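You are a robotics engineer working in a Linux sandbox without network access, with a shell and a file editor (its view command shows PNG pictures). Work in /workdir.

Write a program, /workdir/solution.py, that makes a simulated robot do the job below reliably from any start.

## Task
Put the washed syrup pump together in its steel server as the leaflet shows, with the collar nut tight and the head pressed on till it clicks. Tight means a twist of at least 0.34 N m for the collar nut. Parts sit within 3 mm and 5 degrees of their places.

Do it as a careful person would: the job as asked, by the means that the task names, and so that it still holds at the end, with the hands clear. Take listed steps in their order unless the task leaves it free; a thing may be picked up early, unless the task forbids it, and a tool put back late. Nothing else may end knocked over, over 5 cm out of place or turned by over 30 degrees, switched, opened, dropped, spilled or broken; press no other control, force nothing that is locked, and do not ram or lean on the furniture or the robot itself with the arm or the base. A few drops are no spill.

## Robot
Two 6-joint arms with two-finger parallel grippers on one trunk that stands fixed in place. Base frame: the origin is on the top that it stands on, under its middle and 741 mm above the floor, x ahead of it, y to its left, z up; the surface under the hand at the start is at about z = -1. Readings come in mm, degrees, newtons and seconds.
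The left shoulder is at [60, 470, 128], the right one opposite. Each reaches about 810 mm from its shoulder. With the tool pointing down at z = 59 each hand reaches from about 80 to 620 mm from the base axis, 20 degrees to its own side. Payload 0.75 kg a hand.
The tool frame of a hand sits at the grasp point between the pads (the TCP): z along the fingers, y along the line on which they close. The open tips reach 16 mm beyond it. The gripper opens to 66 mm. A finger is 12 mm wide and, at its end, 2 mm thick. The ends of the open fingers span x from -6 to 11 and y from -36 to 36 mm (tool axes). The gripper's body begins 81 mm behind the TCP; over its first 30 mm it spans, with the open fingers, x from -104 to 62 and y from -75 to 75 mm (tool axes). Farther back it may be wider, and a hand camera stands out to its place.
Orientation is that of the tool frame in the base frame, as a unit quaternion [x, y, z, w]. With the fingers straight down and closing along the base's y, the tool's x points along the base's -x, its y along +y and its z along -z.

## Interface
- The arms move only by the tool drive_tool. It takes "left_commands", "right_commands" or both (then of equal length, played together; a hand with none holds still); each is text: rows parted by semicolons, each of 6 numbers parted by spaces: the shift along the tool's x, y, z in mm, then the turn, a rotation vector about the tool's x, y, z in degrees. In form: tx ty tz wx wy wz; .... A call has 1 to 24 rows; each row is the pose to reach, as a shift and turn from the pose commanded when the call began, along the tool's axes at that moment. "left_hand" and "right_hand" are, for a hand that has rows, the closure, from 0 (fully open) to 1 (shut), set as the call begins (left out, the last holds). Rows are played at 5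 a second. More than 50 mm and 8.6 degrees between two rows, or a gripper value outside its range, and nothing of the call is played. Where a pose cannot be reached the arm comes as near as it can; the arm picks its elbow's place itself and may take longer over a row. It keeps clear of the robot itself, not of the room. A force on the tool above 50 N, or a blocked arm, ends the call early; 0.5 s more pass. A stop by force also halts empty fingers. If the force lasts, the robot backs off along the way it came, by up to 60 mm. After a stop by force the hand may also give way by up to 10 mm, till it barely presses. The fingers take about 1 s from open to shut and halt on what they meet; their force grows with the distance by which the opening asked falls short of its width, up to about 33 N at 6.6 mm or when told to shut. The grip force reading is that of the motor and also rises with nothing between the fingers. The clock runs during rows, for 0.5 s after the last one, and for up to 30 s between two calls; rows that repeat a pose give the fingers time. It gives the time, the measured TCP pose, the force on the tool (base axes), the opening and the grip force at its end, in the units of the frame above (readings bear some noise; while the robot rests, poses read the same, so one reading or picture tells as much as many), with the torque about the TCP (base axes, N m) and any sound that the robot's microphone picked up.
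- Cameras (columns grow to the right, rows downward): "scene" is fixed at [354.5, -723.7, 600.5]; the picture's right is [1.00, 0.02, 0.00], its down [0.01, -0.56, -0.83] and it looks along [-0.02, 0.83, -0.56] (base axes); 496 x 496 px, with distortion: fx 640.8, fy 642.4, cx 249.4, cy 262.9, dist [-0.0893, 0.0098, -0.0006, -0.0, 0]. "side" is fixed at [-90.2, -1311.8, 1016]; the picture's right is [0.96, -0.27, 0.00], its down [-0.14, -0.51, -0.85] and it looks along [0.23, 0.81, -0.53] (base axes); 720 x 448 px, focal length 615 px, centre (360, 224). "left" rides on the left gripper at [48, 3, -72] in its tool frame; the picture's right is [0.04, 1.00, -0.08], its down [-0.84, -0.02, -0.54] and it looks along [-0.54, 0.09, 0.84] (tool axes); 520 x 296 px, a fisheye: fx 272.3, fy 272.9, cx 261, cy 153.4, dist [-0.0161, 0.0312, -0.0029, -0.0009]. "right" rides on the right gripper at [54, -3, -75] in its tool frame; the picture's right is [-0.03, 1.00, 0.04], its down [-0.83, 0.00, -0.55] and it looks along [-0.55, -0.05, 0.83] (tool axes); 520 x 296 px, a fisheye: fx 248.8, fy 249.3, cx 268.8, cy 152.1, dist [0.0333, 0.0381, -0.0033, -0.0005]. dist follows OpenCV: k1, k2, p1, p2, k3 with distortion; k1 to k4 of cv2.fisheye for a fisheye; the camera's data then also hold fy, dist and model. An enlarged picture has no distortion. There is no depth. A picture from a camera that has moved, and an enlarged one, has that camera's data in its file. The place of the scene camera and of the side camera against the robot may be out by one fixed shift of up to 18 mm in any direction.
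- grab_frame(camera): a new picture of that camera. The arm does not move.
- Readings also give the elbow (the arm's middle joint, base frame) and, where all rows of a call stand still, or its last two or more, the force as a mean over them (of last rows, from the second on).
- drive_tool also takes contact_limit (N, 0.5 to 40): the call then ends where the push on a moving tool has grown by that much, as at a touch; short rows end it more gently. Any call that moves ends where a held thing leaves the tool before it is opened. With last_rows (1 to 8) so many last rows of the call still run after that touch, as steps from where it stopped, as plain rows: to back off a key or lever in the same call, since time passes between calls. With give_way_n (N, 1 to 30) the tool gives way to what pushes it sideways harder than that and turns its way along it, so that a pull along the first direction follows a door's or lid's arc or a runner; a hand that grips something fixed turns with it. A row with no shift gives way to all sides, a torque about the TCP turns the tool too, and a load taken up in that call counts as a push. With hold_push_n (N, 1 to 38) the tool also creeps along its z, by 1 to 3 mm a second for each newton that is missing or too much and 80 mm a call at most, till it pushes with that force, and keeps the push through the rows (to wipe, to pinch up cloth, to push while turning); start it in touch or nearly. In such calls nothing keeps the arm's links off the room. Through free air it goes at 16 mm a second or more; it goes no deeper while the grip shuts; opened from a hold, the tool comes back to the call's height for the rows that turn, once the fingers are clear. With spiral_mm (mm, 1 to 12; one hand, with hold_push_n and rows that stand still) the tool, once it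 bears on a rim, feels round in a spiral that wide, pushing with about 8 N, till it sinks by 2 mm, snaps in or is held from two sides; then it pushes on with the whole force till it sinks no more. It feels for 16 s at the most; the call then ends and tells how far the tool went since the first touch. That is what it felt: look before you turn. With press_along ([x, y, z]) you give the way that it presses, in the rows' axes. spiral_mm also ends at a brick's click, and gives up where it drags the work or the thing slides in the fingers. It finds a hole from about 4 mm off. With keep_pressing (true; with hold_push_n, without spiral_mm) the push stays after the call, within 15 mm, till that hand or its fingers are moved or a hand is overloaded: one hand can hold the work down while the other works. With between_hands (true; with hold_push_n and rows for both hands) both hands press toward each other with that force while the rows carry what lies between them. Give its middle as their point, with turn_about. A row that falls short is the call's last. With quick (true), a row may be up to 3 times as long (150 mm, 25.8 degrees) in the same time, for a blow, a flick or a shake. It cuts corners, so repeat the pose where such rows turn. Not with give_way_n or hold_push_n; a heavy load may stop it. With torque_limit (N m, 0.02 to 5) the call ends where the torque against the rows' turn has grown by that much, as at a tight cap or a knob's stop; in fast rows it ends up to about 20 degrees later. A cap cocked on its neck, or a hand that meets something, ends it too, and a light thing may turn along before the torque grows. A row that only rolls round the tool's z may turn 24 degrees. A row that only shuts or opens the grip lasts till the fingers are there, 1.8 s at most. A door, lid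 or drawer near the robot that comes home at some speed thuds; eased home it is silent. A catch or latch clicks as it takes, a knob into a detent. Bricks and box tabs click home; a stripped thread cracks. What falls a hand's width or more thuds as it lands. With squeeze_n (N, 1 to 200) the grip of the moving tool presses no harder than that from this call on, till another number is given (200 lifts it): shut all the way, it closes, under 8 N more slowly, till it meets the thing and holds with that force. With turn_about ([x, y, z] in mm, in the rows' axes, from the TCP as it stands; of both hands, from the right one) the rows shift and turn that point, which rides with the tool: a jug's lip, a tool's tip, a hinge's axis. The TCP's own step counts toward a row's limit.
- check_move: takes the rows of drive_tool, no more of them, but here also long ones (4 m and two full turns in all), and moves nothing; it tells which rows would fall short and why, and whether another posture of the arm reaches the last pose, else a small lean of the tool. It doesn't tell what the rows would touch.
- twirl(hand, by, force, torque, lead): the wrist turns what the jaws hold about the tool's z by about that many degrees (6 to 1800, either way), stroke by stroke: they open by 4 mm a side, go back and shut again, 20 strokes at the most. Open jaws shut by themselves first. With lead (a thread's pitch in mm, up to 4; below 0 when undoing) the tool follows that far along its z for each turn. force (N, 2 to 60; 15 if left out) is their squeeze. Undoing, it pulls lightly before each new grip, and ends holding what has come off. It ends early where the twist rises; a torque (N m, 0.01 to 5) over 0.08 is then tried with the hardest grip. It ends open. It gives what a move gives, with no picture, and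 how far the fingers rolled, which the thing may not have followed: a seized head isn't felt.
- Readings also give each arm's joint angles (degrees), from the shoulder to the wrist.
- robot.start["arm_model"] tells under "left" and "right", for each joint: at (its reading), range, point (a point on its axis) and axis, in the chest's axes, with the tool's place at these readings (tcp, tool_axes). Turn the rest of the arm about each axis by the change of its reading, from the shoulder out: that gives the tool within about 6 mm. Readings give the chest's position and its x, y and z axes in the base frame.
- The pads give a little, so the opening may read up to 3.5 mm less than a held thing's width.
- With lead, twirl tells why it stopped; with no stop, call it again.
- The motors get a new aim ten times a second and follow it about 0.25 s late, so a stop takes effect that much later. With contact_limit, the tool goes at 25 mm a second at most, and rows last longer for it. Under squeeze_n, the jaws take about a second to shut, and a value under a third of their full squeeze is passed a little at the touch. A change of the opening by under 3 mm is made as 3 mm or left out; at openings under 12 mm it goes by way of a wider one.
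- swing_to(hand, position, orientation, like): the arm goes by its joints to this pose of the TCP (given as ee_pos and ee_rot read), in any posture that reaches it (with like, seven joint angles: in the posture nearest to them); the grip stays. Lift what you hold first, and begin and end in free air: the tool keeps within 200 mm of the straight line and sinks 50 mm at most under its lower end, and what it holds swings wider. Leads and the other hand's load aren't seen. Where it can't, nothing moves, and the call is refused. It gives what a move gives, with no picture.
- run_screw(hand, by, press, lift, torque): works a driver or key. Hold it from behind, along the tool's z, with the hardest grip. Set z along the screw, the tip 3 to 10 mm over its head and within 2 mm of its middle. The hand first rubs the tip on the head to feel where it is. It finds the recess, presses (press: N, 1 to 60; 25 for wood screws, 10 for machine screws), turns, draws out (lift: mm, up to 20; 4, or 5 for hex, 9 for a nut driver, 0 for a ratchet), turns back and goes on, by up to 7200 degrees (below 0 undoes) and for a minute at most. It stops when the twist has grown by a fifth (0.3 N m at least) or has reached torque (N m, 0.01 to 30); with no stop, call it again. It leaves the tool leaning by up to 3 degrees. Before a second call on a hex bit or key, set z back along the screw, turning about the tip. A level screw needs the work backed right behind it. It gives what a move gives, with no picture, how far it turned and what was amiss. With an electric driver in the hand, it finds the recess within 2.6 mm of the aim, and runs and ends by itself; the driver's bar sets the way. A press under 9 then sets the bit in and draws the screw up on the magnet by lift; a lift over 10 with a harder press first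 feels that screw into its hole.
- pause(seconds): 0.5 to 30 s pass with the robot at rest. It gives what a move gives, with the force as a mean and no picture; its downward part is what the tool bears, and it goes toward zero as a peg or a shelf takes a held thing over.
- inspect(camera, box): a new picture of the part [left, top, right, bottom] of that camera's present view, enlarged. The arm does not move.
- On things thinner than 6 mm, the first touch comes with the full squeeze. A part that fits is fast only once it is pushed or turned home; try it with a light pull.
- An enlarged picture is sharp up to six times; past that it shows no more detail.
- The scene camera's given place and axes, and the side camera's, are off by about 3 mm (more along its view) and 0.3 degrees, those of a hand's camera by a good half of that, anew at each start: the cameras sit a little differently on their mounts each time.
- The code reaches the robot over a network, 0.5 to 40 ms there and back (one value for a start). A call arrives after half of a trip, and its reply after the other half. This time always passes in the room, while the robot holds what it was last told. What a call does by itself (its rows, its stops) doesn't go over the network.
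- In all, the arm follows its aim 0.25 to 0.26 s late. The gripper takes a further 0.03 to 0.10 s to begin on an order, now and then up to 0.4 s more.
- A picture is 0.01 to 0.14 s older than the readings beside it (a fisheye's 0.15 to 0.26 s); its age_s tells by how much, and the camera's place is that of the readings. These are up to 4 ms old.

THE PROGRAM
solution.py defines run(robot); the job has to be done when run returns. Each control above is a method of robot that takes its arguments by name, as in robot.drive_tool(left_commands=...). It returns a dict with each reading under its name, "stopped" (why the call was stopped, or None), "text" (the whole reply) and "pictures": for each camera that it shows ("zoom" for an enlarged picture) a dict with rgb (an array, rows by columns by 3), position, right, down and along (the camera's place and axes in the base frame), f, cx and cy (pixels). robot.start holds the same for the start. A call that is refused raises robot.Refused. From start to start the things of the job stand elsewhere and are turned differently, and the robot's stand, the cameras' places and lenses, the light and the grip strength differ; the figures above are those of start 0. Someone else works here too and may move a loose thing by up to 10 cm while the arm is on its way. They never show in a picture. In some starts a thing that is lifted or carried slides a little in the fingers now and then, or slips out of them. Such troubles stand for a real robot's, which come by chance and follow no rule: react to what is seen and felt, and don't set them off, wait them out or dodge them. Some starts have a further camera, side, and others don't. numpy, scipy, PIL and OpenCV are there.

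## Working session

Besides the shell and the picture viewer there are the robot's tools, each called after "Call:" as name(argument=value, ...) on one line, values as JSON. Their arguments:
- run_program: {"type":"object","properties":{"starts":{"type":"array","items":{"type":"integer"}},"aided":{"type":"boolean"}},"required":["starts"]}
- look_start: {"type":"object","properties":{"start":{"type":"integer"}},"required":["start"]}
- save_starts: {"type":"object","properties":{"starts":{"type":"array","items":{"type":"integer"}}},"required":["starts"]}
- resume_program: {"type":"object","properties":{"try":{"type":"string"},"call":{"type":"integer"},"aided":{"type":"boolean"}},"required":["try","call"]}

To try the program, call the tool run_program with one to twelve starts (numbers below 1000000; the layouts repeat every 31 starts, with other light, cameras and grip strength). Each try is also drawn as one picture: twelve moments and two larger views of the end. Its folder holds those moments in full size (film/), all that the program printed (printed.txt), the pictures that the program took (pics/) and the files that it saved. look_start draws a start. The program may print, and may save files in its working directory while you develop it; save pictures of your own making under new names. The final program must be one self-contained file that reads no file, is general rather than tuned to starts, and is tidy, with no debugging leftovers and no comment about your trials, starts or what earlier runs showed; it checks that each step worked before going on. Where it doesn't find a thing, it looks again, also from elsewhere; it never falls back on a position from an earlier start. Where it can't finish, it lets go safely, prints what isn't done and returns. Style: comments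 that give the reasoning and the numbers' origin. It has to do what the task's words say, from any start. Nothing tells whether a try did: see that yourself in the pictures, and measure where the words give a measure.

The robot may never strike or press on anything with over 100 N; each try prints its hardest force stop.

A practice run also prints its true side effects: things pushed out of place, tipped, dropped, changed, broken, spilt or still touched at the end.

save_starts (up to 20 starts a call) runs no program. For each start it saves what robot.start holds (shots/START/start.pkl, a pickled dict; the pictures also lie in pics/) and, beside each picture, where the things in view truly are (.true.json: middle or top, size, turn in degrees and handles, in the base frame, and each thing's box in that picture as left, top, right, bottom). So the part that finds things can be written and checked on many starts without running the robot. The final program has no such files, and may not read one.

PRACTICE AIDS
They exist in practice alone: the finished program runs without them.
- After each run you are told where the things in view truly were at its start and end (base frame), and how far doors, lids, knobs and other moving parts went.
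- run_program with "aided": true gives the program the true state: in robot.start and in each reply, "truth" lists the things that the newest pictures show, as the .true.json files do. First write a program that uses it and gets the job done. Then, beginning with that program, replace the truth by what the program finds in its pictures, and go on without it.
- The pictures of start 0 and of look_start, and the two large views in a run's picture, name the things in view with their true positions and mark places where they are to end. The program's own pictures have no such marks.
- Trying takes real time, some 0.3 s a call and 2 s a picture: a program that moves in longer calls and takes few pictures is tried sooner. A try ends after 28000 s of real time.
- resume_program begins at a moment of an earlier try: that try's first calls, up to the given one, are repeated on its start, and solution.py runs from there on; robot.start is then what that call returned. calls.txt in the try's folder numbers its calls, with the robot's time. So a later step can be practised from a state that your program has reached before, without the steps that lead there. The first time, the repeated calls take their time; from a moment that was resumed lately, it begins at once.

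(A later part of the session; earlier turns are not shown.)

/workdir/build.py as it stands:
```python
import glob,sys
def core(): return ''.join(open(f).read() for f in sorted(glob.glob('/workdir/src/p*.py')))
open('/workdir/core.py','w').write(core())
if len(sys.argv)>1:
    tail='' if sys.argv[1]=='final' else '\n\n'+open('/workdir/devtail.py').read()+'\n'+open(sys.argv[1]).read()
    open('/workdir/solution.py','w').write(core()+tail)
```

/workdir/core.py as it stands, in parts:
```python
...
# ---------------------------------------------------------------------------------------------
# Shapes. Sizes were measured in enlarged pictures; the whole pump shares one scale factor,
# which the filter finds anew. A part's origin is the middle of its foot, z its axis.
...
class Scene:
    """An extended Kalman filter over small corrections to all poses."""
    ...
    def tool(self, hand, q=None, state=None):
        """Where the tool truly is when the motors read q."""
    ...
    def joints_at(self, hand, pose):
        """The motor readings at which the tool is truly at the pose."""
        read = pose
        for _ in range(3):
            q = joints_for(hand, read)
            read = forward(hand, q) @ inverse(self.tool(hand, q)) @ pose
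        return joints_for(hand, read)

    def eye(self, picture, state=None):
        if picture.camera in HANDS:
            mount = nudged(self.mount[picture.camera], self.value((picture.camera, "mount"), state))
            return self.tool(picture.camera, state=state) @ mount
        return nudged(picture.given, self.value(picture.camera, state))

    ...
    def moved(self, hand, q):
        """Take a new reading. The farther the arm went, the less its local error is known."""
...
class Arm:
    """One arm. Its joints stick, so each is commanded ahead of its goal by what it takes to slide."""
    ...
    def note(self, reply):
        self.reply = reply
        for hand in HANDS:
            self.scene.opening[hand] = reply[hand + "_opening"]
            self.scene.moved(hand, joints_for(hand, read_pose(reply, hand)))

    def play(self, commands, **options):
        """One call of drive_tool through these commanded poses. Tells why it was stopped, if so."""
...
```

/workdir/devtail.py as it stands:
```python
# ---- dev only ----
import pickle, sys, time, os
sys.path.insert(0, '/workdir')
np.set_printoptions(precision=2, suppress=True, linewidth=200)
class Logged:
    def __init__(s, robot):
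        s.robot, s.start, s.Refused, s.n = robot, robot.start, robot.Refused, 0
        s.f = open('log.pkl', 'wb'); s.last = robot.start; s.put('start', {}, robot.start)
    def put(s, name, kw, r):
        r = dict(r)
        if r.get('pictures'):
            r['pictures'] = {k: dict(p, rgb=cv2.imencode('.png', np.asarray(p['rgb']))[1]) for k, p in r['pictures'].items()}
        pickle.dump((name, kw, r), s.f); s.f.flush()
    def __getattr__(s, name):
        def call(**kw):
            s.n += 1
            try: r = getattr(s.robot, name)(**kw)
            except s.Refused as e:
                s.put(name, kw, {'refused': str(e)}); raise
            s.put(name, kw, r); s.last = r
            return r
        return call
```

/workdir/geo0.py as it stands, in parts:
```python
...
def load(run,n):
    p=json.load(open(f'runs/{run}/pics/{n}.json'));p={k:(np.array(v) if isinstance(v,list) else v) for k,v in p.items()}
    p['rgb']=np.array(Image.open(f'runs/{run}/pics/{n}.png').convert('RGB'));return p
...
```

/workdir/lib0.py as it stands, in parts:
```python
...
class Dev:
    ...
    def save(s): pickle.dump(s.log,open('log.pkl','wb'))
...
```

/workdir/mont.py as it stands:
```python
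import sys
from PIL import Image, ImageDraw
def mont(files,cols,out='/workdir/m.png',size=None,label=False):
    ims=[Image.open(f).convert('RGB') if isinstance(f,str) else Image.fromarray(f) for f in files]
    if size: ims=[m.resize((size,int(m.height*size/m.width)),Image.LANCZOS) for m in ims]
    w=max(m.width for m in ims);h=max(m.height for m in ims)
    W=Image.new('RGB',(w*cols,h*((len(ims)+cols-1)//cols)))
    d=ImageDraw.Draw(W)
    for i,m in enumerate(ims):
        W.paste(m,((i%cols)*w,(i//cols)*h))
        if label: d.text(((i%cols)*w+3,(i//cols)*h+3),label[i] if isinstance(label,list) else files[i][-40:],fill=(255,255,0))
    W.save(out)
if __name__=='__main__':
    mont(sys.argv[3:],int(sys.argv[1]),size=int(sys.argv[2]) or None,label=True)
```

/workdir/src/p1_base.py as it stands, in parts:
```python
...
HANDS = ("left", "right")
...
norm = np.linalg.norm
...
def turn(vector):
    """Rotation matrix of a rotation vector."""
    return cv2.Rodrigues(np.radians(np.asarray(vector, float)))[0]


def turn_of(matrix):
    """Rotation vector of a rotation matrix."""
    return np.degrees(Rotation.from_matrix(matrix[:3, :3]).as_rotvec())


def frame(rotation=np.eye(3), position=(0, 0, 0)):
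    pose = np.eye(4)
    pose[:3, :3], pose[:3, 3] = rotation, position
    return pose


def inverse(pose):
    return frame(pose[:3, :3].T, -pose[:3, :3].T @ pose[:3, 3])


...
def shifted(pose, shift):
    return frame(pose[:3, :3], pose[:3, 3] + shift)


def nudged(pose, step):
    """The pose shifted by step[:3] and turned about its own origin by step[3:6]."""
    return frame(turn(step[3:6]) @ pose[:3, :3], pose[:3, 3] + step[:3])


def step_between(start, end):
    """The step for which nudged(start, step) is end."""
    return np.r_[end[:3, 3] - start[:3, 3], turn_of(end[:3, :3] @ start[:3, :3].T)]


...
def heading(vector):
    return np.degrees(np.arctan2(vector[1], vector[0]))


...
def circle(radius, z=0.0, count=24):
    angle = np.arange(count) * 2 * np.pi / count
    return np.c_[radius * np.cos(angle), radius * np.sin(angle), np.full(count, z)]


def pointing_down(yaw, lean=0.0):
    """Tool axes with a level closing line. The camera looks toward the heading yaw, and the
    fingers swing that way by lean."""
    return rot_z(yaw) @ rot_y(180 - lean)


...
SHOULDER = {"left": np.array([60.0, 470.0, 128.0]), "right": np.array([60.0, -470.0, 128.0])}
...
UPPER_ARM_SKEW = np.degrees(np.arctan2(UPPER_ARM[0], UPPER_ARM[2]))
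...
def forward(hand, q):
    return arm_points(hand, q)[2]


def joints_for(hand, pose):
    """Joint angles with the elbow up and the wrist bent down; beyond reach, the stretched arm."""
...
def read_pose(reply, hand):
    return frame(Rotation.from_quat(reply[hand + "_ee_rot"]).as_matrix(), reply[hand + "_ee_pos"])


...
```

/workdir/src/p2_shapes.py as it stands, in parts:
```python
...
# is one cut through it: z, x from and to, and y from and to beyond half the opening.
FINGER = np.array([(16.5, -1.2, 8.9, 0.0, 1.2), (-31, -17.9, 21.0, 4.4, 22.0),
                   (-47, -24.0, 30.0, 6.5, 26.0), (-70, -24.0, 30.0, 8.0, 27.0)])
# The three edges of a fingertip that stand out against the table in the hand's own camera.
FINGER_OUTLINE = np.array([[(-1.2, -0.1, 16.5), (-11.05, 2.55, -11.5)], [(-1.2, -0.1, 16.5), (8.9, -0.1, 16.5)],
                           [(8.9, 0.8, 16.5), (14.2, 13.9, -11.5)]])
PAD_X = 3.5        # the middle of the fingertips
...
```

Call:
run_program(starts=[0], aided=true)

```text
start 0: the program ran to its end; ended at 88 s after 115 calls; force stops 0; side effects: none; picture: runs/009_start0/film.png
truly, at the start (base frame, mm): syrup server middle [210.0, -220.0, 48.0], turned 171.0 degrees; server lid middle [376.0, 213.0, 14.0], turned 129.0 degrees; pump cylinder middle [425.0, -15.0, 49.0], turned 98.0 degrees; valve ball middle [278.0, 126.0, 6.0], turned 143.0 degrees; pump spring middle [514.0, 163.0, 21.0], turned 98.0 degrees; pump plunger middle [325.0, 95.0, 50.0], turned 1.0 degrees; portion ring middle [374.0, -103.0, 6.0], turned -32.0 degrees; valve ball middle [211.0, -37.0, 6.0], turned 92.0 degrees; collar nut middle [409.0, -187.0, 10.0], turned -19.0 degrees; pump head middle [151.0, 29.0, 14.0],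 turned -66.0 degrees; ball rest middle [291.0, -3.0, 3.0], turned -94.0 degrees; leaflet middle [652.0, 49.0, 123.0], turned -87.0 degrees; scrap tray middle [334.0, -402.0, 9.0], turned -107.0 degrees; letter tile middle [293.0, 342.0, 6.0], turned -58.0 degrees; letter tile middle [206.0, 345.0, 6.0], turned -100.0 degrees; letter tile middle [385.0, 403.0, 6.0], turned 25.0 degrees
truly, at the end (base frame, mm): syrup server middle [210.0, -220.0, 48.0], turned 171.0 degrees; server lid middle [376.0, 213.0, 14.0], turned 129.0 degrees; pump cylinder middle [425.0, -15.0, 49.0], turned 98.0 degrees; valve ball middle [278.0, 126.0, 6.0], turned 143.0 degrees; pump spring middle [514.0, 163.0, 21.0], turned 98.0 degrees; pump plunger middle [325.0, 95.0, 50.0], turned 1.0 degrees; portion ring middle [374.0, -103.0, 6.0], turned -32.0 degrees; valve ball middle [211.0, -37.0, 6.0], turned 92.0 degrees; collar nut middle [409.0, -187.0, 10.0], turned -19.0 degrees; pump head middle [151.0, 29.0, 14.0], turned -66.0 degrees; scrap tray middle [334.0, -402.0, 9.0], turned -107.0 degrees; ball rest middle [291.0, -3.0, 3.0], turned -94.0 degrees; leaflet middle [597.0, -492.0, 123.0], turned -119.0 degrees; leaflet middle [652.0, 49.0, 123.0], turned -87.0 degrees; letter tile middle [293.0, 342.0, 6.0], turned -58.0 degrees; letter tile middle [206.0, 345.0, 6.0], turned -100.0 degrees
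md [ 333.02 -326.66   30.58]
press [ 332.  -328.3   25.1] [0.4, 0.0, 2.3] None cmd [ 333.02 -326.66   27.08]
press [ 332.7 -327.9   22.3] [0.4, -0.4, 1.9] None cmd [ 333.02 -326.66   23.58]
press [ 332.3 -328.    19.1] [0.7, 0.8, 1.7] None cmd [ 333.02 -326.66   20.08]
press [ 332.2 -328.    15.9] [-0.6, -1.0, 6.1] None cmd [ 333.02 -326.66   16.58]
press [ 332.2 -328.    15.8] [-4.0, -3.0, 21.6] None cmd [ 333.02 -326.66   13.08]
press [ 332.2 -328.    15.7] [-7.6, -3.7, 31.7] None cmd [ 333.02 -326.66    9.58]
back [ 332.2 -328.    15.8] [-3.6, -3.3, 16.5] None cmd [ 333.02 -326.66   15.58]
back [ 330.6 -328.8   15.7] [-1.2, -0.5, 0.3] None cmd [ 333.02 -326.66   21.58]
back [ 327.3 -330.6   15.9] [-1.2, -0.2, -3.2] None cmd [ 333.02 -326.66   27.58]
back [ 326.7 -331.    19.4] [-0.4, -0.9, -3.1] None cmd [ 333.02 -326.66   33.58]
back [ 326.6 -331.    26. ] [0.5, -0.2, -2.8] None cmd [ 333.02 -326.66   39.58]
back [ 326.7 -330.9   31.5] [-0.1, 0.3, -3.3] None cmd [ 333.02 -326.66   45.58]
low 2.3/0.24 1.2/0.36 1.1/0.21 0.8/0.21 band [0.11 0.7  0.37 0.04 0.22 0.15] bias [ 0.08 -0.29  0.2   0.15 -0.16  0.15]
[ 330.3 -330.3   15.9] [-0.6, 0.0, 1.2] stopped in row 8 (right hand): the force on the tool changed by as much as was asked; the commanded pose now lies on the row's line, as far along as the tool got cmd [ 330.57 -328.25   -2.72] [ 335.96 -327.69   53.76]
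t: 82.0
left_ee_pos: [349.0, 62.4, 245.3]
left_ee_rot: [0.001, 1.0, 0.007, -0.003]
left_force: [-0.5, 1.6, -1.5]
left_moment: [-0.08, -0.01, -0.02]
left_opening: 66.0
left_grasp_force: 0.0
left_joint angles: [54.7, 35.4, 0.0, 33.8, -0.1, 111.7, 54.6]
left_elbow: [187.8, 288.9, 338.0]
right_ee_pos: [330.3, -330.3, 15.9]
right_ee_rot: [-0.217, 0.976, 0.002, 0.003]
right_force: [-0.6, 0.0, 1.2]
right
hold [ 330.3 -330.3   15.9] [-1.0, 0.0, 1.8] None cmd [ 335.96 -327.69   53.76]
hold [ 330.3 -330.3   15.9] [-1.6, 0.2, 2.2] None cmd [ 335.96 -327.69   53.76]
up [ 327.4 -332.1   18.7] [-0.1, 0.2, -3.3] None cmd [ 335.96 -327.69   63.76]
up [ 328.  -331.5   28. ] [-0.4, -0.6, -3.8] None cmd [ 335.96 -327.69   73.76]
up [ 328.5 -331.5   38.5] [-0.1, -0.8, -3.2] None cmd [ 335.96 -327.69   83.76]
up [ 328.6 -331.1   48.3] [-0.5, -0.3, -3.0] None cmd [ 335.96 -327.69   93.76]
up [ 331.3 -329.2   87.3] [-0.2, 0.3, -3.2] None cmd [ 335.96 -327.69  133.76]
down [ 334.1 -327.3   72.3] [0.0, -0.1, 2.5] None cmd [ 335.96 -327.69  103.76] [-0.2  -3.72 -2.51 -0.05  4.64 -0.09] [-0.03 -1.97 -0.57  0.19  0.06 -0.01]
```

```bash
cd /workdir && head -46 runs/009_start0/printed.txt | cut -c1-150
```

```text
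far 2.2/0.74 2.0/0.03 0.8/0.14 0.3/0.14 band [0.06 0.73 0.42 0.1  0.19 0.18] bias [ 0.06 -0.65  0.44  0.21 -0.38  0.07]
small 1.8/0.19 2.0/0.28 1.7/0.26 0.7/0.22 band [0.06 0.79 0.38 0.17 0.19 0.33] bias [ 0.04 -0.52  0.14  0.29 -0.35 -0.03]
small 1.2/0.49 1.3/0.39 1.1/0.54 1.0/0.15 band [0.12 0.87 0.38 0.04 0.19 0.44] bias [ 0.07 -0.22  0.14  0.1  -0.12 -0.1 ]
small 1.8/0.53 1.3/0.80 2.3/0.48 0.7/0.20 band [0.18 0.86 0.36 0.23 0.14 0.06] bias [-0.03 -0.21 -0.05  0.15 -0.13 -0.15]
small 0.7/0.29 0.3/0.13 1.6/0.44 1.4/0.13 band [0.08 0.81 0.25 0.05 0.05 0.09] bias [-0.09 -0.56  0.06  0.25 -0.22 -0.13]
small 2.1/0.22 0.6/0.20 1.1/0.18 0.8/0.42 band [0.08 0.8  0.33 0.11 0.09 0.09] bias [-0.14 -0.34  0.04  0.32 -0.17 -0.25]
small 1.3/0.38 1.0/0.19 1.2/0.15 1.2/0.15 band [0.03 0.83 0.27 0.04 0.06 0.09] bias [-0.09 -0.31  0.04  0.06 -0.13 -0.11]
up 1.9/0.21 2.1/0.03 1.4/0.36 1.8/0.54 band [0.03 0.69 0.39 0.07 0.3  0.06] bias [-0.14 -0.14  0.18  0.21 -0.14  0.02]
down [-0.72  0.1   0.27  0.14 -0.11  0.14] [2.1, 2.7, 2.2]
down [ 0.28  0.7   0.07 -0.    0.22 -0.33] [0.2, 0.6, 2.1]
down [-0.32 -0.1  -0.63 -0.17  0.3  -0.12] [3.3, 3.0, 1.1]
down [ 0.68  0.5  -1.33  0.05 -0.38  0.37] [2.8, 1.8, 2.0]
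down [-1.42 -0.7   0.47 -0.15  0.17  0.01] [0.6, 0.1, 2.2]
down [ 0.48 -0.6   1.07  0.15 -0.11  0.03] [-0.8, -0.3, 2.1]
far 3.0/0.43 1.9/0.47 1.8/0.29 1.8/0.13 band [0.04 0.84 0.47 0.04 0.35 0.1 ] bias [-0.01 -0.12 -0.56  0.24  0.27 -0.1 ]
small 1.5/0.21 2.1/0.21 1.8/0.27 1.3/0.13 band [0.06 0.84 0.38 0.04 0.35 0.06] bias [-0.09 -0.41 -0.18  0.24  0.24 -0.11]
small 1.8/0.44 3.4/0.50 3.4/0.38 3.0/0.45 band [0.1  0.82 0.35 0.04 0.21 0.06] bias [-0.14 -0.38 -0.57 -0.05  0.27 -0.02]
small 2.5/0.10 0.8/0.16 2.7/0.17 3.8/0.23 band [0.12 0.82 0.4  0.07 0.17 0.06] bias [-0.09 -0.56 -0.37  0.09 -0.04 -0.15]
small 2.7/0.34 1.7/0.06 3.4/0.35 0.9/0.14 band [0.07 0.86 0.34 0.04 0.1  0.06] bias [-0.13 -0.51 -0.48  0.07  0.17 -0.2 ]
small 3.1/0.24 1.0/0.13 0.5/0.10 1.7/0.25 band [0.08 0.85 0.36 0.07 0.1  0.06] bias [ 0.03 -0.11 -0.66  0.13  0.09 -0.18]
small 3.3/0.34 2.8/0.50 2.0/0.27 0.3/0.10 band [0.14 0.83 0.32 0.06 0.16 0.25] bias [-0.02 -0.2  -0.23  0.12  0.09  0.2 ]
up 2.8/0.10 1.1/0.24 2.6/0.44 4.0/0.38 band [0.08 0.88 0.63 0.08 0.37 0.23] bias [ 0.01 -0.18 -0.63  0.06  0.11  0.15]
down [ 0.23  0.02  0.13  0.04  0.11 -0.03] [4.7, 5.2, 1.8]
down [ 0.53 -0.28  0.13  0.18 -0.2  -0.05] [3.9, 3.9, 1.8]
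down [ 0.53  0.12 -0.57 -0.11  0.17 -0.04] [1.2, 0.4, 2.2]
down [ 0.33  0.62 -0.37 -0.05  0.32 -0.02] [3.6, 3.9, 2.0]
down [ 0.13 -0.78 -2.47  0.08  0.17 -0.54] [4.0, 4.9, 0.9]
down [ 0.93  0.22  1.13  0.12  0.02 -0.24] [0.2, -0.1, 1.9]
far 4.2/0.04 2.7/0.37 1.6/0.48 1.8/0.40 band [0.14 0.75 0.65 0.08 0.27 0.12] bias [-0.23 -0.4   0.31  0.18  0.17 -0.01]
low 5.3/0.49 4.4/0.37 0.2/0.26 1.2/0.34 band [0.16 0.71 0.4  0.04 0.35 0.06] bias [ 0.26 -0.13  0.04  0.11 -0.26  0.22]
press [ 329.  -329.6   38.3] [-0.5, -0.4, 1.2] None cmd [ 333.02 -326.66   41.08]
press [ 331.2 -328.6   35.6] [-0.2, 0.0, 2.0] None cmd [ 333.02 -326.66   37.58]
press [ 332.  -328.3   33. ] [0.1, 0.3, 2.7] None cmd [ 333.02 -326.66   34.08]
press [ 331.6 -328.3   29.6] [0.9, 0.1, 3.1] None cmd [ 333.02 -326.66   30.58]
press [ 332.  -328.3   25.1] [0.4, 0.0, 2.3] None cmd [ 333.02 -326.66   27.08]
press [ 332.7 -327.9   22.3] [0.4, -0.4, 1.9] None cmd [ 333.02 -326.66   23.58]
press [ 332.3 -328.    19.1] [0.7, 0.8, 1.7] None cmd [ 333.02 -326.66   20.08]
press [ 332.2 -328.    15.9] [-0.6, -1.0, 6.1] None cmd [ 333.02 -326.66   16.58]
press [ 332.2 -328.    15.8] [-4.0, -3.0, 21.6] None cmd [ 333.02 -326.66   13.08]
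press [ 332.2 -328.    15.7] [-7.6, -3.7, 31.7] None cmd [ 333.02 -326.66    9.58]
back [ 332.2 -328.    15.8] [-3.6, -3.3, 16.5] None cmd [ 333.02 -326.66   15.58]
back [ 330.6 -328.8   15.7] [-1.2, -0.5, 0.3] None cmd [ 333.02 -326.66   21.58]
back [ 327.3 -330.6   15.9] [-1.2, -0.2, -3.2] None cmd [ 333.02 -326.66   27.58]
back [ 326.7 -331.    19.4] [-0.4, -0.9, -3.1] None cmd [ 333.02 -326.66   33.58]
back [ 326.6 -331.    26. ] [0.5, -0.2, -2.8] None cmd [ 333.02 -326.66   39.58]
back [ 326.7 -330.9   31.5] [-0.1, 0.3, -3.3] None cmd [ 333.02 -326.66   45.58]
```

```bash
cd /workdir && cat > e2.py <<'E'
def run(robot):
    rb=Logged(robot);sc=Scene(rb.start);rng=np.random.default_rng(1)
    a=Arm(rb,sc,'right');h='right'
    T=frame(pointing_down(40,15),[380,-180,200])
    r=rb.swing_to(hand=h,position=T[:3,3].tolist(),orientation=Rotation.from_matrix(T[:3,:3]).as_quat().tolist(),like=rb.start['right_joint angles']);a.note(r);a.command=T
    q=joints_for(h,T);D=[]
    def step(d,n=1):
        nonlocal q
        q=q+d;a.play([forward(h,q)]*n);D.append(np.r_[q,a.q,np.array(a.reply['right_joint angles'])[[0,1,3,4,5,6]]])
    step(np.ones(6)*2.5)
    for k in range(30): step(np.ones(6)*.05)
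    for k in range(8): step(np.zeros(6))
    step(-np.array([.1,1.8,.6,.1,.1,.1]))
    for k in range(30): step(-np.ones(6)*.05)
    for k in range(25): step(-np.ones(6)*.3)
    for k in range(8): step(np.zeros(6))
    for k in range(20): step(-np.ones(6)*.3,4)
    np.save('D.npy',D)
E
cat > plot.py <<'E'
import numpy as np,cv2
def plot(ys,w=900,h=230,title='',x=None):
    ys=[np.asarray(y,float) for y in ys];lo=min(np.nanmin(y) for y in ys);hi=max(np.nanmax(y) for y in ys)+1e-9
    im=np.full((h,w,3),255,np.uint8);C=[(200,0,0),(0,130,0),(0,0,220),(160,0,160),(0,150,150),(120,120,0)]
    for v in np.linspace(lo,hi,5):
        r=int(h-10-(v-lo)/(hi-lo)*(h-25));cv2.line(im,(45,r),(w,r),(220,220,220),1);cv2.putText(im,f'{v:.2f}',(0,r+4),0,.4,(0,0,0),1)
    for y,c in zip(ys,C):
        xs=np.arange(len(y)) if x is None else np.asarray(x,float)
        P=np.c_[50+(xs-xs.min())/(np.ptp(xs)+1e-9)*(w-60),h-10-(y-lo)/(hi-lo)*(h-25)].astype(np.int32)
        cv2.polylines(im,[P],False,c,1,cv2.LINE_AA)
        for p in P: cv2.circle(im,tuple(int(v) for v in p),2,c,-1)
    cv2.putText(im,title,(60,12),0,.45,(0,0,0),1);return im
E
python3 build.py e2.py
```

```text
(no output)
```

Call:
run_program(starts=[0])

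```text
start 0: the program ran to its end; ended at 102 s after 124 calls; force stops 0; side effects: none; picture: runs/010_start0/film.png
truly, at the start (base frame, mm): syrup server middle [210.0, -220.0, 48.0], turned 171.0 degrees; server lid middle [376.0, 213.0, 14.0], turned 129.0 degrees; pump cylinder middle [425.0, -15.0, 49.0], turned 98.0 degrees; valve ball middle [278.0, 126.0, 6.0], turned 143.0 degrees; pump spring middle [514.0, 163.0, 21.0], turned 98.0 degrees; pump plunger middle [325.0, 95.0, 50.0], turned 1.0 degrees; portion ring middle [374.0, -103.0, 6.0], turned -32.0 degrees; valve ball middle [211.0, -37.0, 6.0], turned 92.0 degrees; collar nut middle [409.0, -187.0, 10.0], turned -19.0 degrees; pump head middle [151.0, 29.0, 14.0], turned -66.0 degrees; ball rest middle [291.0, -3.0, 3.0], turned -94.0 degrees; leaflet middle [652.0, 49.0, 123.0], turned -87.0 degrees; scrap tray middle [334.0, -402.0, 9.0], turned -107.0 degrees; letter tile middle [293.0, 342.0, 6.0], turned -58.0 degrees; letter tile middle [206.0, 345.0, 6.0], turned -100.0 degrees; letter tile middle [385.0, 403.0, 6.0], turned 25.0 degrees
truly, at the end (base frame, mm): syrup server middle [210.0, -220.0, 48.0], turned 171.0 degrees; server lid middle [376.0, 213.0, 14.0], turned 129.0 degrees; pump cylinder middle [425.0, -15.0, 49.0], turned 98.0 degrees; valve ball middle [278.0, 126.0, 6.0], turned 143.0 degrees; pump spring middle [514.0, 163.0, 21.0], turned 98.0 degrees; pump plunger middle [325.0, 95.0, 50.0], turned 1.0 degrees; portion ring middle [374.0, -103.0, 6.0], turned -32.0 degrees; valve ball middle [211.0, -37.0, 6.0], turned 92.0 degrees; collar nut middle [409.0, -187.0, 10.0], turned -19.0 degrees; pump head middle [151.0, 29.0,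 14.0], turned -66.0 degrees; ball rest middle [291.0, -3.0, 3.0], turned -94.0 degrees; leaflet middle [652.0, 49.0, 123.0], turned -87.0 degrees; letter tile middle [293.0, 342.0, 6.0], turned -58.0 degrees; letter tile middle [206.0, 345.0, 6.0], turned -100.0 degrees; leaflet middle [597.0, -492.0, 123.0], turned -119.0 degrees; letter tile middle [385.0, 403.0, 6.0], turned 25.0 degrees
```

```bash
cd /workdir && python3 - <<'E'
from plot import *;from mont import mont
D=np.load('runs/010_start0/D.npy')
mont([plot([D[:,j]-D[:,6+j],D[:,j]-D[:,12+j]],title=f'cmd-read joint {j}') for j in range(6)],2)
E
```

```text
(no output)
```

View /workdir/m.png

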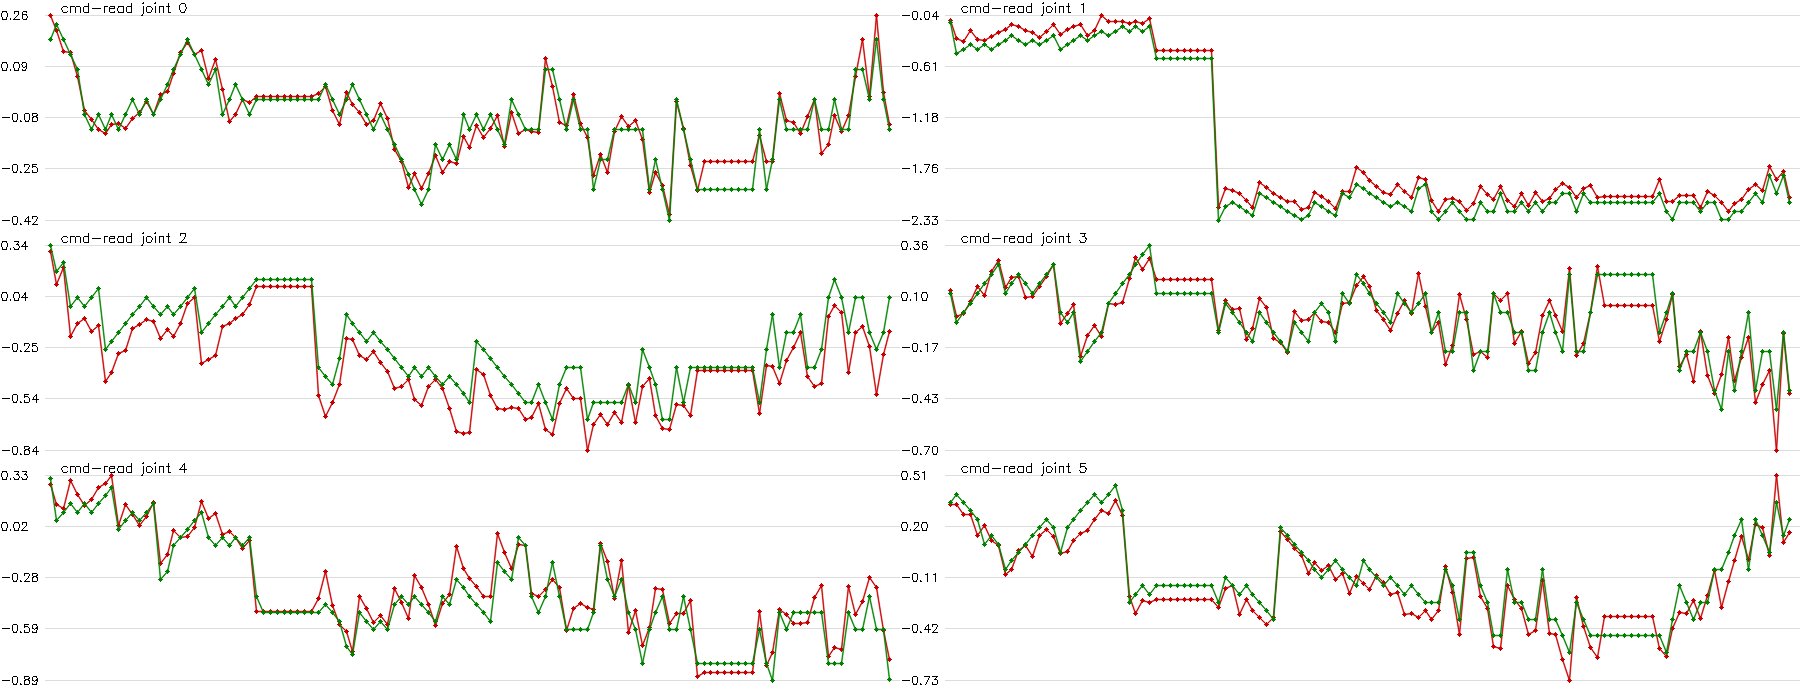

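```bash
cd /workdir && python3 - <<'E'
s=open('src/p2_shapes.py').read()
s=s.replace('''[[(-1.2, -0.1, 16.5), (-11.05, 2.55, -11.5)], [(-1.2, -0.1, 16.5), (8.9, -0.1, 16.5)],
                           [(8.9, 0.8, 16.5), (14.2, 13.9, -11.5)]]''','''[[(-1.4, -0.1, 16.5), (-11.2, 2.55, -11.5)], [(-1.4, -0.1, 16.5), (8.7, -0.1, 16.5)],
                           [(8.7, 0.8, 16.5), (14.05, 13.95, -11.5)]]''').replace('(16.5, -1.2, 8.9, 0.0, 1.2)','(16.5, -1.4, 8.7, 0.0, 1.2)')
open('src/p2_shapes.py','w').write(s)
E
cat > src/p4_arms.py <<'E'


# ---------------------------------------------------------------------------------------------
# Driving the soft arms
# ---------------------------------------------------------------------------------------------

def between(start, end, shift, angle):
    """Even poses on the straight way from start (left out) to end, with steps no larger than these."""
    step = step_between(start, end)
    count = max(1, int(np.ceil(max(norm(step[:3]) / shift, norm(step[3:]) / angle))))
    return [nudged(start, step * k / count) for k in range(1, count + 1)]


class Arm:
    """One arm. Its joints stick, so each is commanded ahead of its goal by what it takes to slide."""

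    # From commanded less read angles: half the width of each joint's dead band, and the scatter
    # of where it comes to rest after sliding on, or back.
    BAND = np.array([0.08, 0.75, 0.3, 0.12, 0.2, 0.18])
    SCATTER_ON = np.array([0.08, 0.12, 0.14, 0.14, 0.15, 0.18])
    SCATTER_BACK = np.array([0.11, 0.28, 0.2, 0.17, 0.2, 0.24])

    def __init__(self, robot, scene, hand):
        self.robot, self.scene, self.hand = robot, scene, hand
        self.bias, self.way = np.zeros((2, 6)), np.zeros(6)
        self.reply = robot.start
        self.command = forward(hand, self.q + self.lead(self.q, self.way))

    @property
    def q(self):
        return self.scene.q[self.hand]

    @property
    def pose(self):
        return self.scene.tool(self.hand)

    @property
    def opening(self):
        return self.scene.opening[self.hand]

    def lead(self, q, way):
        """Command less reading of joints that slide that way. Shoulder and elbow also sag."""
        load = np.sin(np.radians(q[1] + UPPER_ARM_SKEW))
        return (self.bias[0] + np.array([0, -0.75 - load, -0.4, 0, 0, 0])
                + way * (self.bias[1] + self.BAND + np.array([0, 0.4 * load, 0, 0, 0, 0])))

    def note(self, reply):
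        self.reply = reply
        for hand in HANDS:
            self.scene.opening[hand] = reply[hand + "_opening"]
            self.scene.moved(hand, joints_for(hand, read_pose(reply, hand)))

    def play(self, commands, **options):
        """Drive through these commanded poses. Tells why it was stopped, if it was."""
        for first in range(0, len(commands), 24):   # a call takes 24 rows
            back = inverse(self.command)
            rows = [np.r_[(back @ pose)[:3, 3], turn_of(back @ pose)] for pose in commands[first:first + 24]]
            text = "; ".join(" ".join(f"{value:.3f}" for value in row) for row in rows)
            self.note(self.robot.drive_tool(**{self.hand + "_commands": text}, **options))
            self.command = commands[first + len(rows) - 1]
            if self.reply["stopped"]:
                break
        return self.reply["stopped"]

    def follow(self, path, free=True, **options):
        """Go through these joint readings, one a row. In free air, learn the friction from it."""
        way, lead = self.way, joints_for(self.hand, self.command) - self.q
        commands, last, driven = [self.command], self.q, np.zeros(6, bool)
        for q in path:
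            slides = abs(q - last) > 0.02
            way = np.where(slides, np.sign(q - last), way)
            lead = np.where(slides, self.lead(q, way), lead)
            last, driven = np.where(slides, q, last), driven | slides
            commands += between(commands[-1], forward(self.hand, last + lead), 48, 8.2)
        stopped = self.play(commands[1:], **options)
        if free and not stopped:
            miss = driven * (last - self.q)
            widen = 0.15 * miss * way * (way * self.way < 0)
            self.bias = self.bias + [0.55 * miss - widen * way, widen]
        self.way = way
        return stopped

    def best_step(self, goal, point, slack):
        """Joint readings that bring a point of the tool nearest to where it is at the goal.

        Slack holds the errors in shift and turn that weigh the same. A joint that moves adds its
        scatter and one that rests adds none, so only those move that are worth it.
        """
        at = frame(position=point)
        now = self.pose @ at
        error = step_between(now, goal @ at) / slack
        rates = np.array([step_between(now, self.scene.tool(self.hand, self.q + 0.01 * one) @ at)
                          for one in np.eye(6)]).T / 0.01 / np.c_[slack]
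        steps = []
        for moving in itertools.product((False, True), repeat=6):
            step = np.linalg.lstsq(rates * moving, error, rcond=None)[0] * moving
            scatter = moving * np.where(step * self.way < 0, self.SCATTER_BACK, self.SCATTER_ON)
            steps.append((norm(rates @ step - error) ** 2 + 0.5 * norm(rates * scatter) ** 2, step))
        return self.q + min(steps, key=lambda pair: pair[0])[1]

    def miss(self, goal, point):
        at = frame(position=point)
        return step_between(goal @ at, self.pose @ at)

    def settle(self, goal, point, slack, tries=8):
        """Inch to the goal until the point is within the slack. Tells whether it got there."""
        for _ in range(tries):
            if norm(self.miss(goal, point) / slack) < 1:
                return True
            self.follow([self.best_step(goal, point, slack)])
        return norm(self.miss(goal, point) / slack) < 1
E
cat > e1.py <<'E'
def run(robot):
    rb=Logged(robot);sc=Scene(rb.start);rng=np.random.default_rng(1)
    h='right';a=Arm(rb,sc,h)
    def go(T,step=40,**k): return a.follow([sc.joints_at(h,p) for p in between(a.pose,T,step,7)],**k)
    sl=np.array([.5,.5,2,1,1,2])
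    for P in([330,-330,230],[450,-100,230],[500,-300,160]):
      for pt in([0,0,30],):
        T=frame(pointing_down(heading(np.array(P)-SHOULDER[h]),15),P);go(T)
        for k in range(5):
            T=shifted(T,np.r_[rng.normal(size=2)*5,12]);go(shifted(T,[0,0,12]));go(T);n=rb.n;e0=a.miss(T,pt);ok=a.settle(T,pt,sl,12);n=rb.n-n
            e=[]
            for j in range(3):
                T=shifted(T,[0,0,-4]);q=a.q;g=a.best_step(T,pt,sl);a.follow([g]);m=a.miss(T,pt);e.append(f'{norm(m[:2]):.1f},{m[2]:.1f} '+''.join('x' if v else '.' for v in abs(g-q)>.02))
            print(round(norm(e0[:2]),1),n,ok,' | '.join(e))
    print(a.bias)
E
python3 build.py e1.py
```

```text
(no output)
```

Call:
run_program(starts=[0], aided=true)

```text
start 0: the program ran to its end; ended at 131 s after 175 calls; force stops 0; side effects: none; picture: runs/011_start0/film.png
truly, at the start (base frame, mm): syrup server middle [210.0, -220.0, 48.0], turned 171.0 degrees; server lid middle [376.0, 213.0, 14.0], turned 129.0 degrees; pump cylinder middle [425.0, -15.0, 49.0], turned 98.0 degrees; valve ball middle [278.0, 126.0, 6.0], turned 143.0 degrees; pump spring middle [514.0, 163.0, 21.0], turned 98.0 degrees; pump plunger middle [325.0, 95.0, 50.0], turned 1.0 degrees; portion ring middle [374.0, -103.0, 6.0], turned -32.0 degrees; valve ball middle [211.0, -37.0, 6.0], turned 92.0 degrees; collar nut middle [409.0, -187.0, 10.0], turned -19.0 degrees; pump head middle [151.0, 29.0, 14.0], turned -66.0 degrees; ball rest middle [291.0, -3.0, 3.0], turned -94.0 degrees; leaflet middle [652.0, 49.0, 123.0], turned -87.0 degrees; scrap tray middle [334.0, -402.0, 9.0], turned -107.0 degrees; letter tile middle [293.0, 342.0, 6.0], turned -58.0 degrees; letter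 tile middle [206.0, 345.0, 6.0], turned -100.0 degrees; letter tile middle [385.0, 403.0, 6.0], turned 25.0 degrees
truly, at the end (base frame, mm): syrup server middle [210.0, -220.0, 48.0], turned 171.0 degrees; server lid middle [376.0, 213.0, 14.0], turned 129.0 degrees; pump cylinder middle [425.0, -15.0, 49.0], turned 98.0 degrees; valve ball middle [278.0, 126.0, 6.0], turned 143.0 degrees; pump spring middle [514.0, 163.0, 21.0], turned 98.0 degrees; pump plunger middle [325.0, 95.0, 50.0], turned 1.0 degrees; portion ring middle [374.0, -103.0, 6.0], turned -32.0 degrees; valve ball middle [211.0, -37.0, 6.0], turned 92.0 degrees; collar nut middle [409.0, -187.0, 10.0], turned -19.0 degrees; pump head middle [151.0, 29.0, 14.0], turned -66.0 degrees; leaflet middle [597.0, -492.0, 123.0], turned -119.0 degrees; scrap tray middle [334.0, -402.0, 9.0], turned -107.0 degrees; ball rest middle [291.0, -3.0, 3.0], turned -94.0 degrees; leaflet middle [652.0, 49.0, 123.0], turned -87.0 degrees; letter tile middle [293.0, 342.0, 6.0], turned -58.0 degrees; letter tile middle [206.0, 345.0, 6.0], turned -100.0 degrees
0.3 0 True 0.2,-2.0 ..x.xx | 0.5,2.2 .....x | 1.1,-0.1 ..xxxx
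1.1 3 True 0.2,-0.8 ..x.x. | 0.3,1.2 .xx... | 1.0,0.8 .xx...
0.5 1 True 1.0,-0.3 .xx..x | 0.8,-0.7 ..x.xx | 0.6,-0.5 x.x.xx
0.9 2 True 0.4,0.6 ..x.xx | 0.4,0.7 .xx... | 1.3,-0.0 ..x.xx
0.4 0 True 0.9,0.7 ..xxx. | 0.4,0.2 ..xxxx | 0.2,1.0 x.x.xx
1.7 4 True 1.4,-4.7 ..x.x. | 1.1,-0.3 ...xxx | 0.2,1.3 ..x.x.
0.5 12 False 0.8,-2.3 .x.x.. | 0.3,-2.5 .xxx.. | 0.4,-0.6 ..x...
1.9 12 False 0.9,1.3 ..x.x. | 1.3,-0.1 ..xxxx | 1.0,0.5 ..xxx.
0.8 2 True 0.8,2.7 ..x.x. | 0.4,-1.8 ..xxx. | 0.3,0.9 ..x...
1.2 12 False 1.0,1.5 ..x.x. | 1.0,-0.9 ..x.x. | 0.2,1.9 ..x...
0.5 5 True 0.8,-0.5 .x.... | 1.1,-0.8 .xxx.x | 1.0,1.5 .xx...
1.0 12 False 0.4,-0.6 .x.... | 0.2,-0.4 .x...x | 0.4,1.0 .x....
1.4 12 False 1.5,-1.5 .x.... | 1.0,-0.9 .xxx.x | 0.5,-0.4 .xx...
1.8 8 True 0.3,-0.9 .x.... | 0.7,-0.2 .x.... | 0.2,-0.8 .x..x.
1.1 12 False 0.7,-1.5 .x.... | 0.9,-0.1 .xx..x | 0.8,-0.5 .xxx..
[[-0.1  -0.39 -0.32  0.23  0.11 -0.15]
 [ 0.01  0.19  0.11 -0.02  0.02  0.02]]
```

```bash
cd /workdir && cat >> dv.py <<'E'
def load(run):
    import glob
    p=glob.glob(f'/workdir/runs/{run}*/log.pkl')[0];f=open(p,'rb');L=[]
    while True:
        try: L.append(pickle.load(f))
        except Exception: break
    return L
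def dec(p): return p if p['rgb'].ndim==3 else dict(p,rgb=cv2.imdecode(p['rgb'],cv2.IMREAD_COLOR))
E
python3 - <<'E'
from dv import *
np.set_printoptions(precision=2)
L=load('011')
Q=np.array([np.array(r['right_joint angles'])[[0,1,3,4,5,6]] for n,k,r in L]);P=[read_pose(r,'right') for n,k,r in L]
E=np.array([step_between(forward('right',q),p) for q,p in zip(Q,P)]);print(np.diff(E[110:],axis=0).std(0)/1.41)
C=None
for i in range(138,176):
    rows=[np.array(x.split(),float) for x in L[i][1]['right_commands'].split(';')]
    dq=joints_for('right',P[i-1]@frame(turn(rows[-1][3:]),rows[-1][:3]))-joints_for('right',P[i-1])
    print(len(rows),dq,np.round(Q[i]-Q[i-1],1))
p=L[0][2]['pictures']['right'];print(repr(list(p['position'])),list(p['along']),L[0][2]['right_ee_pos'])
E
```

```text
[0.17 0.2  0.27 0.05 0.06 0.04]
1 [0. 0. 0. 0. 0. 0.] [0. 0. 0. 0. 0. 0.]
1 [0. 0. 0. 0. 0. 0.] [0. 0. 0. 0. 0. 0.]
1 [0. 0. 0. 0. 0. 0.] [0. 0. 0. 0. 0. 0.]
1 [0. 0. 0. 0. 0. 0.] [0. 0. 0. 0. 0. 0.]
1 [0. 0. 0. 0. 0. 0.] [0. 0. 0. 0. 0. 0.]
1 [-0.02  2.79  0.09  0.02 -0.05 -0.01] [-0.1  0.6  0.   0.  -0.4 -0.1]
1 [-0.    0.21  0.48  0.74 -0.01 -0.42] [ 0.   0.4  0.1  0.5  0.  -0.5]
1 [-0.    0.31  0.12 -0.   -0.    0.  ] [ 0.   0.2  0.2  0.  -0.1  0. ]
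2 [-0.17 -3.54 -4.14 -0.67  3.87  0.56] [-0.1 -1.6 -3.6 -0.4  4.2  0.2]
1 [-0.01  2.61  3.51 -0.01 -2.93  0.03] [-0.2  0.8  2.3  0.  -2.3  0.2]
1 [-0.    0.   -0.05  0.75  0.   -0.9 ] [ 0.   0.1  0.1  0.4 -0.2 -0.6]
1 [-0.   -0.    0.    0.    0.74 -0.  ] [ 0.   0.   0.3  0.2  0.  -0.2]
1 [ 0.02 -2.28  0.01 -0.   -0.    0.  ] [ 0.  -0.2  0.   0.2  0.2  0. ]
1 [ 0.    0.   -0.   -0.29 -0.88 -0.  ] [ 0.  -0.2  0.  -0.5 -0.3  0. ]
1 [ 0.    0.   -0.    0.28  0.    0.52] [ 0.  -0.1  0.   0.3 -0.3  0.2]
1 [-0.   -0.    0.54 -0.27 -0.   -0.  ] [ 0.   0.   0.6 -0.1 -0.3  0. ]
1 [ 0.    0.   -0.    0.   -0.91 -0.  ] [ 0.  -0.1  0.   0.  -0.6  0. ]
1 [-0.    0.    0.   -0.    0.85  0.  ] [0.  0.  0.1 0.  0.4 0. ]
1 [-0.01  2.31  0.02 -0.01 -0.01  0.01] [ 0.   0.5 -0.1 -0.1  0.1  0. ]
1 [-0.    0.38  0.   -0.   -0.    0.  ] [0.1 0.4 0.1 0.  0.  0. ]
1 [-0.    0.41  0.    0.   -0.84 -0.  ] [ 0.   0.6  0.   0.  -0.2  0. ]
1 [ 0.39 -3.13 -4.13 -0.37  3.93  0.5 ] [ 0.4 -1.5 -3.1 -0.4  2.8  0.5]
1 [-0.36  2.55  3.12  0.27 -2.83  0.02] [-0.2  0.2  2.9  0.3 -2.8  0.2]
1 [-0.   -0.   -0.   -0.22 -0.59 -0.  ] [-0.1  0.2  0.2 -0.2 -0.4  0. ]
1 [ 0.01 -2.61 -0.06  0.01  0.05 -0.45] [ 0.  -0.5  0.   0.   0.1 -0.2]
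1 [ 0.   -0.    0.    0.32 -0.   -0.19] [ 0.  -0.1  0.   0.   0.  -0.3]
1 [ 0.    0.   -0.    0.02  0.    0.49] [0.  0.  0.  0.4 0.  0.1]
1 [-0.01  2.25  0.05 -0.37 -0.04  0.01] [ 0.   0.3  0.  -0.2  0.   0.4]
1 [ 0.    0.    0.    0.    0.   -0.41] [ 0.   0.   0.  -0.2  0.  -0.2]
1 [ 0.    0.    0.    0.    0.   -0.06] [0. 0. 0. 0. 0. 0.]
1 [0. 0. 0. 0. 0. 0.] [0. 0. 0. 0. 0. 0.]
1 [0. 0. 0. 0. 0. 0.] [0. 0. 0. 0. 0. 0.]
1 [0. 0. 0. 0. 0. 0.] [0. 0. 0. 0. 0. 0.]
1 [0. 0. 0. 0. 0. 0.] [0. 0. 0. 0. 0. 0.]
1 [0. 0. 0. 0. 0. 0.] [0. 0. 0. 0. 0. 0.]
1 [-0.    0.47  0.01  0.   -0.01 -0.  ] [ 0.   0.6 -0.1  0.   0.  -0.4]
1 [-0.    0.29  0.66 -0.   -0.    0.43] [ 0.   0.3  0.  -0.1  0.   0.5]
1 [-0.    0.4   0.05  0.19 -0.    0.  ] [0.  0.4 0.2 0.4 0.  0. ]
[np.float64(245.9), np.float64(-192.9), np.float64(363.7)] [np.float64(0.5489), np.float64(-0.059), np.float64(-0.8337)] [298.5, -190.9, 288.7]
```

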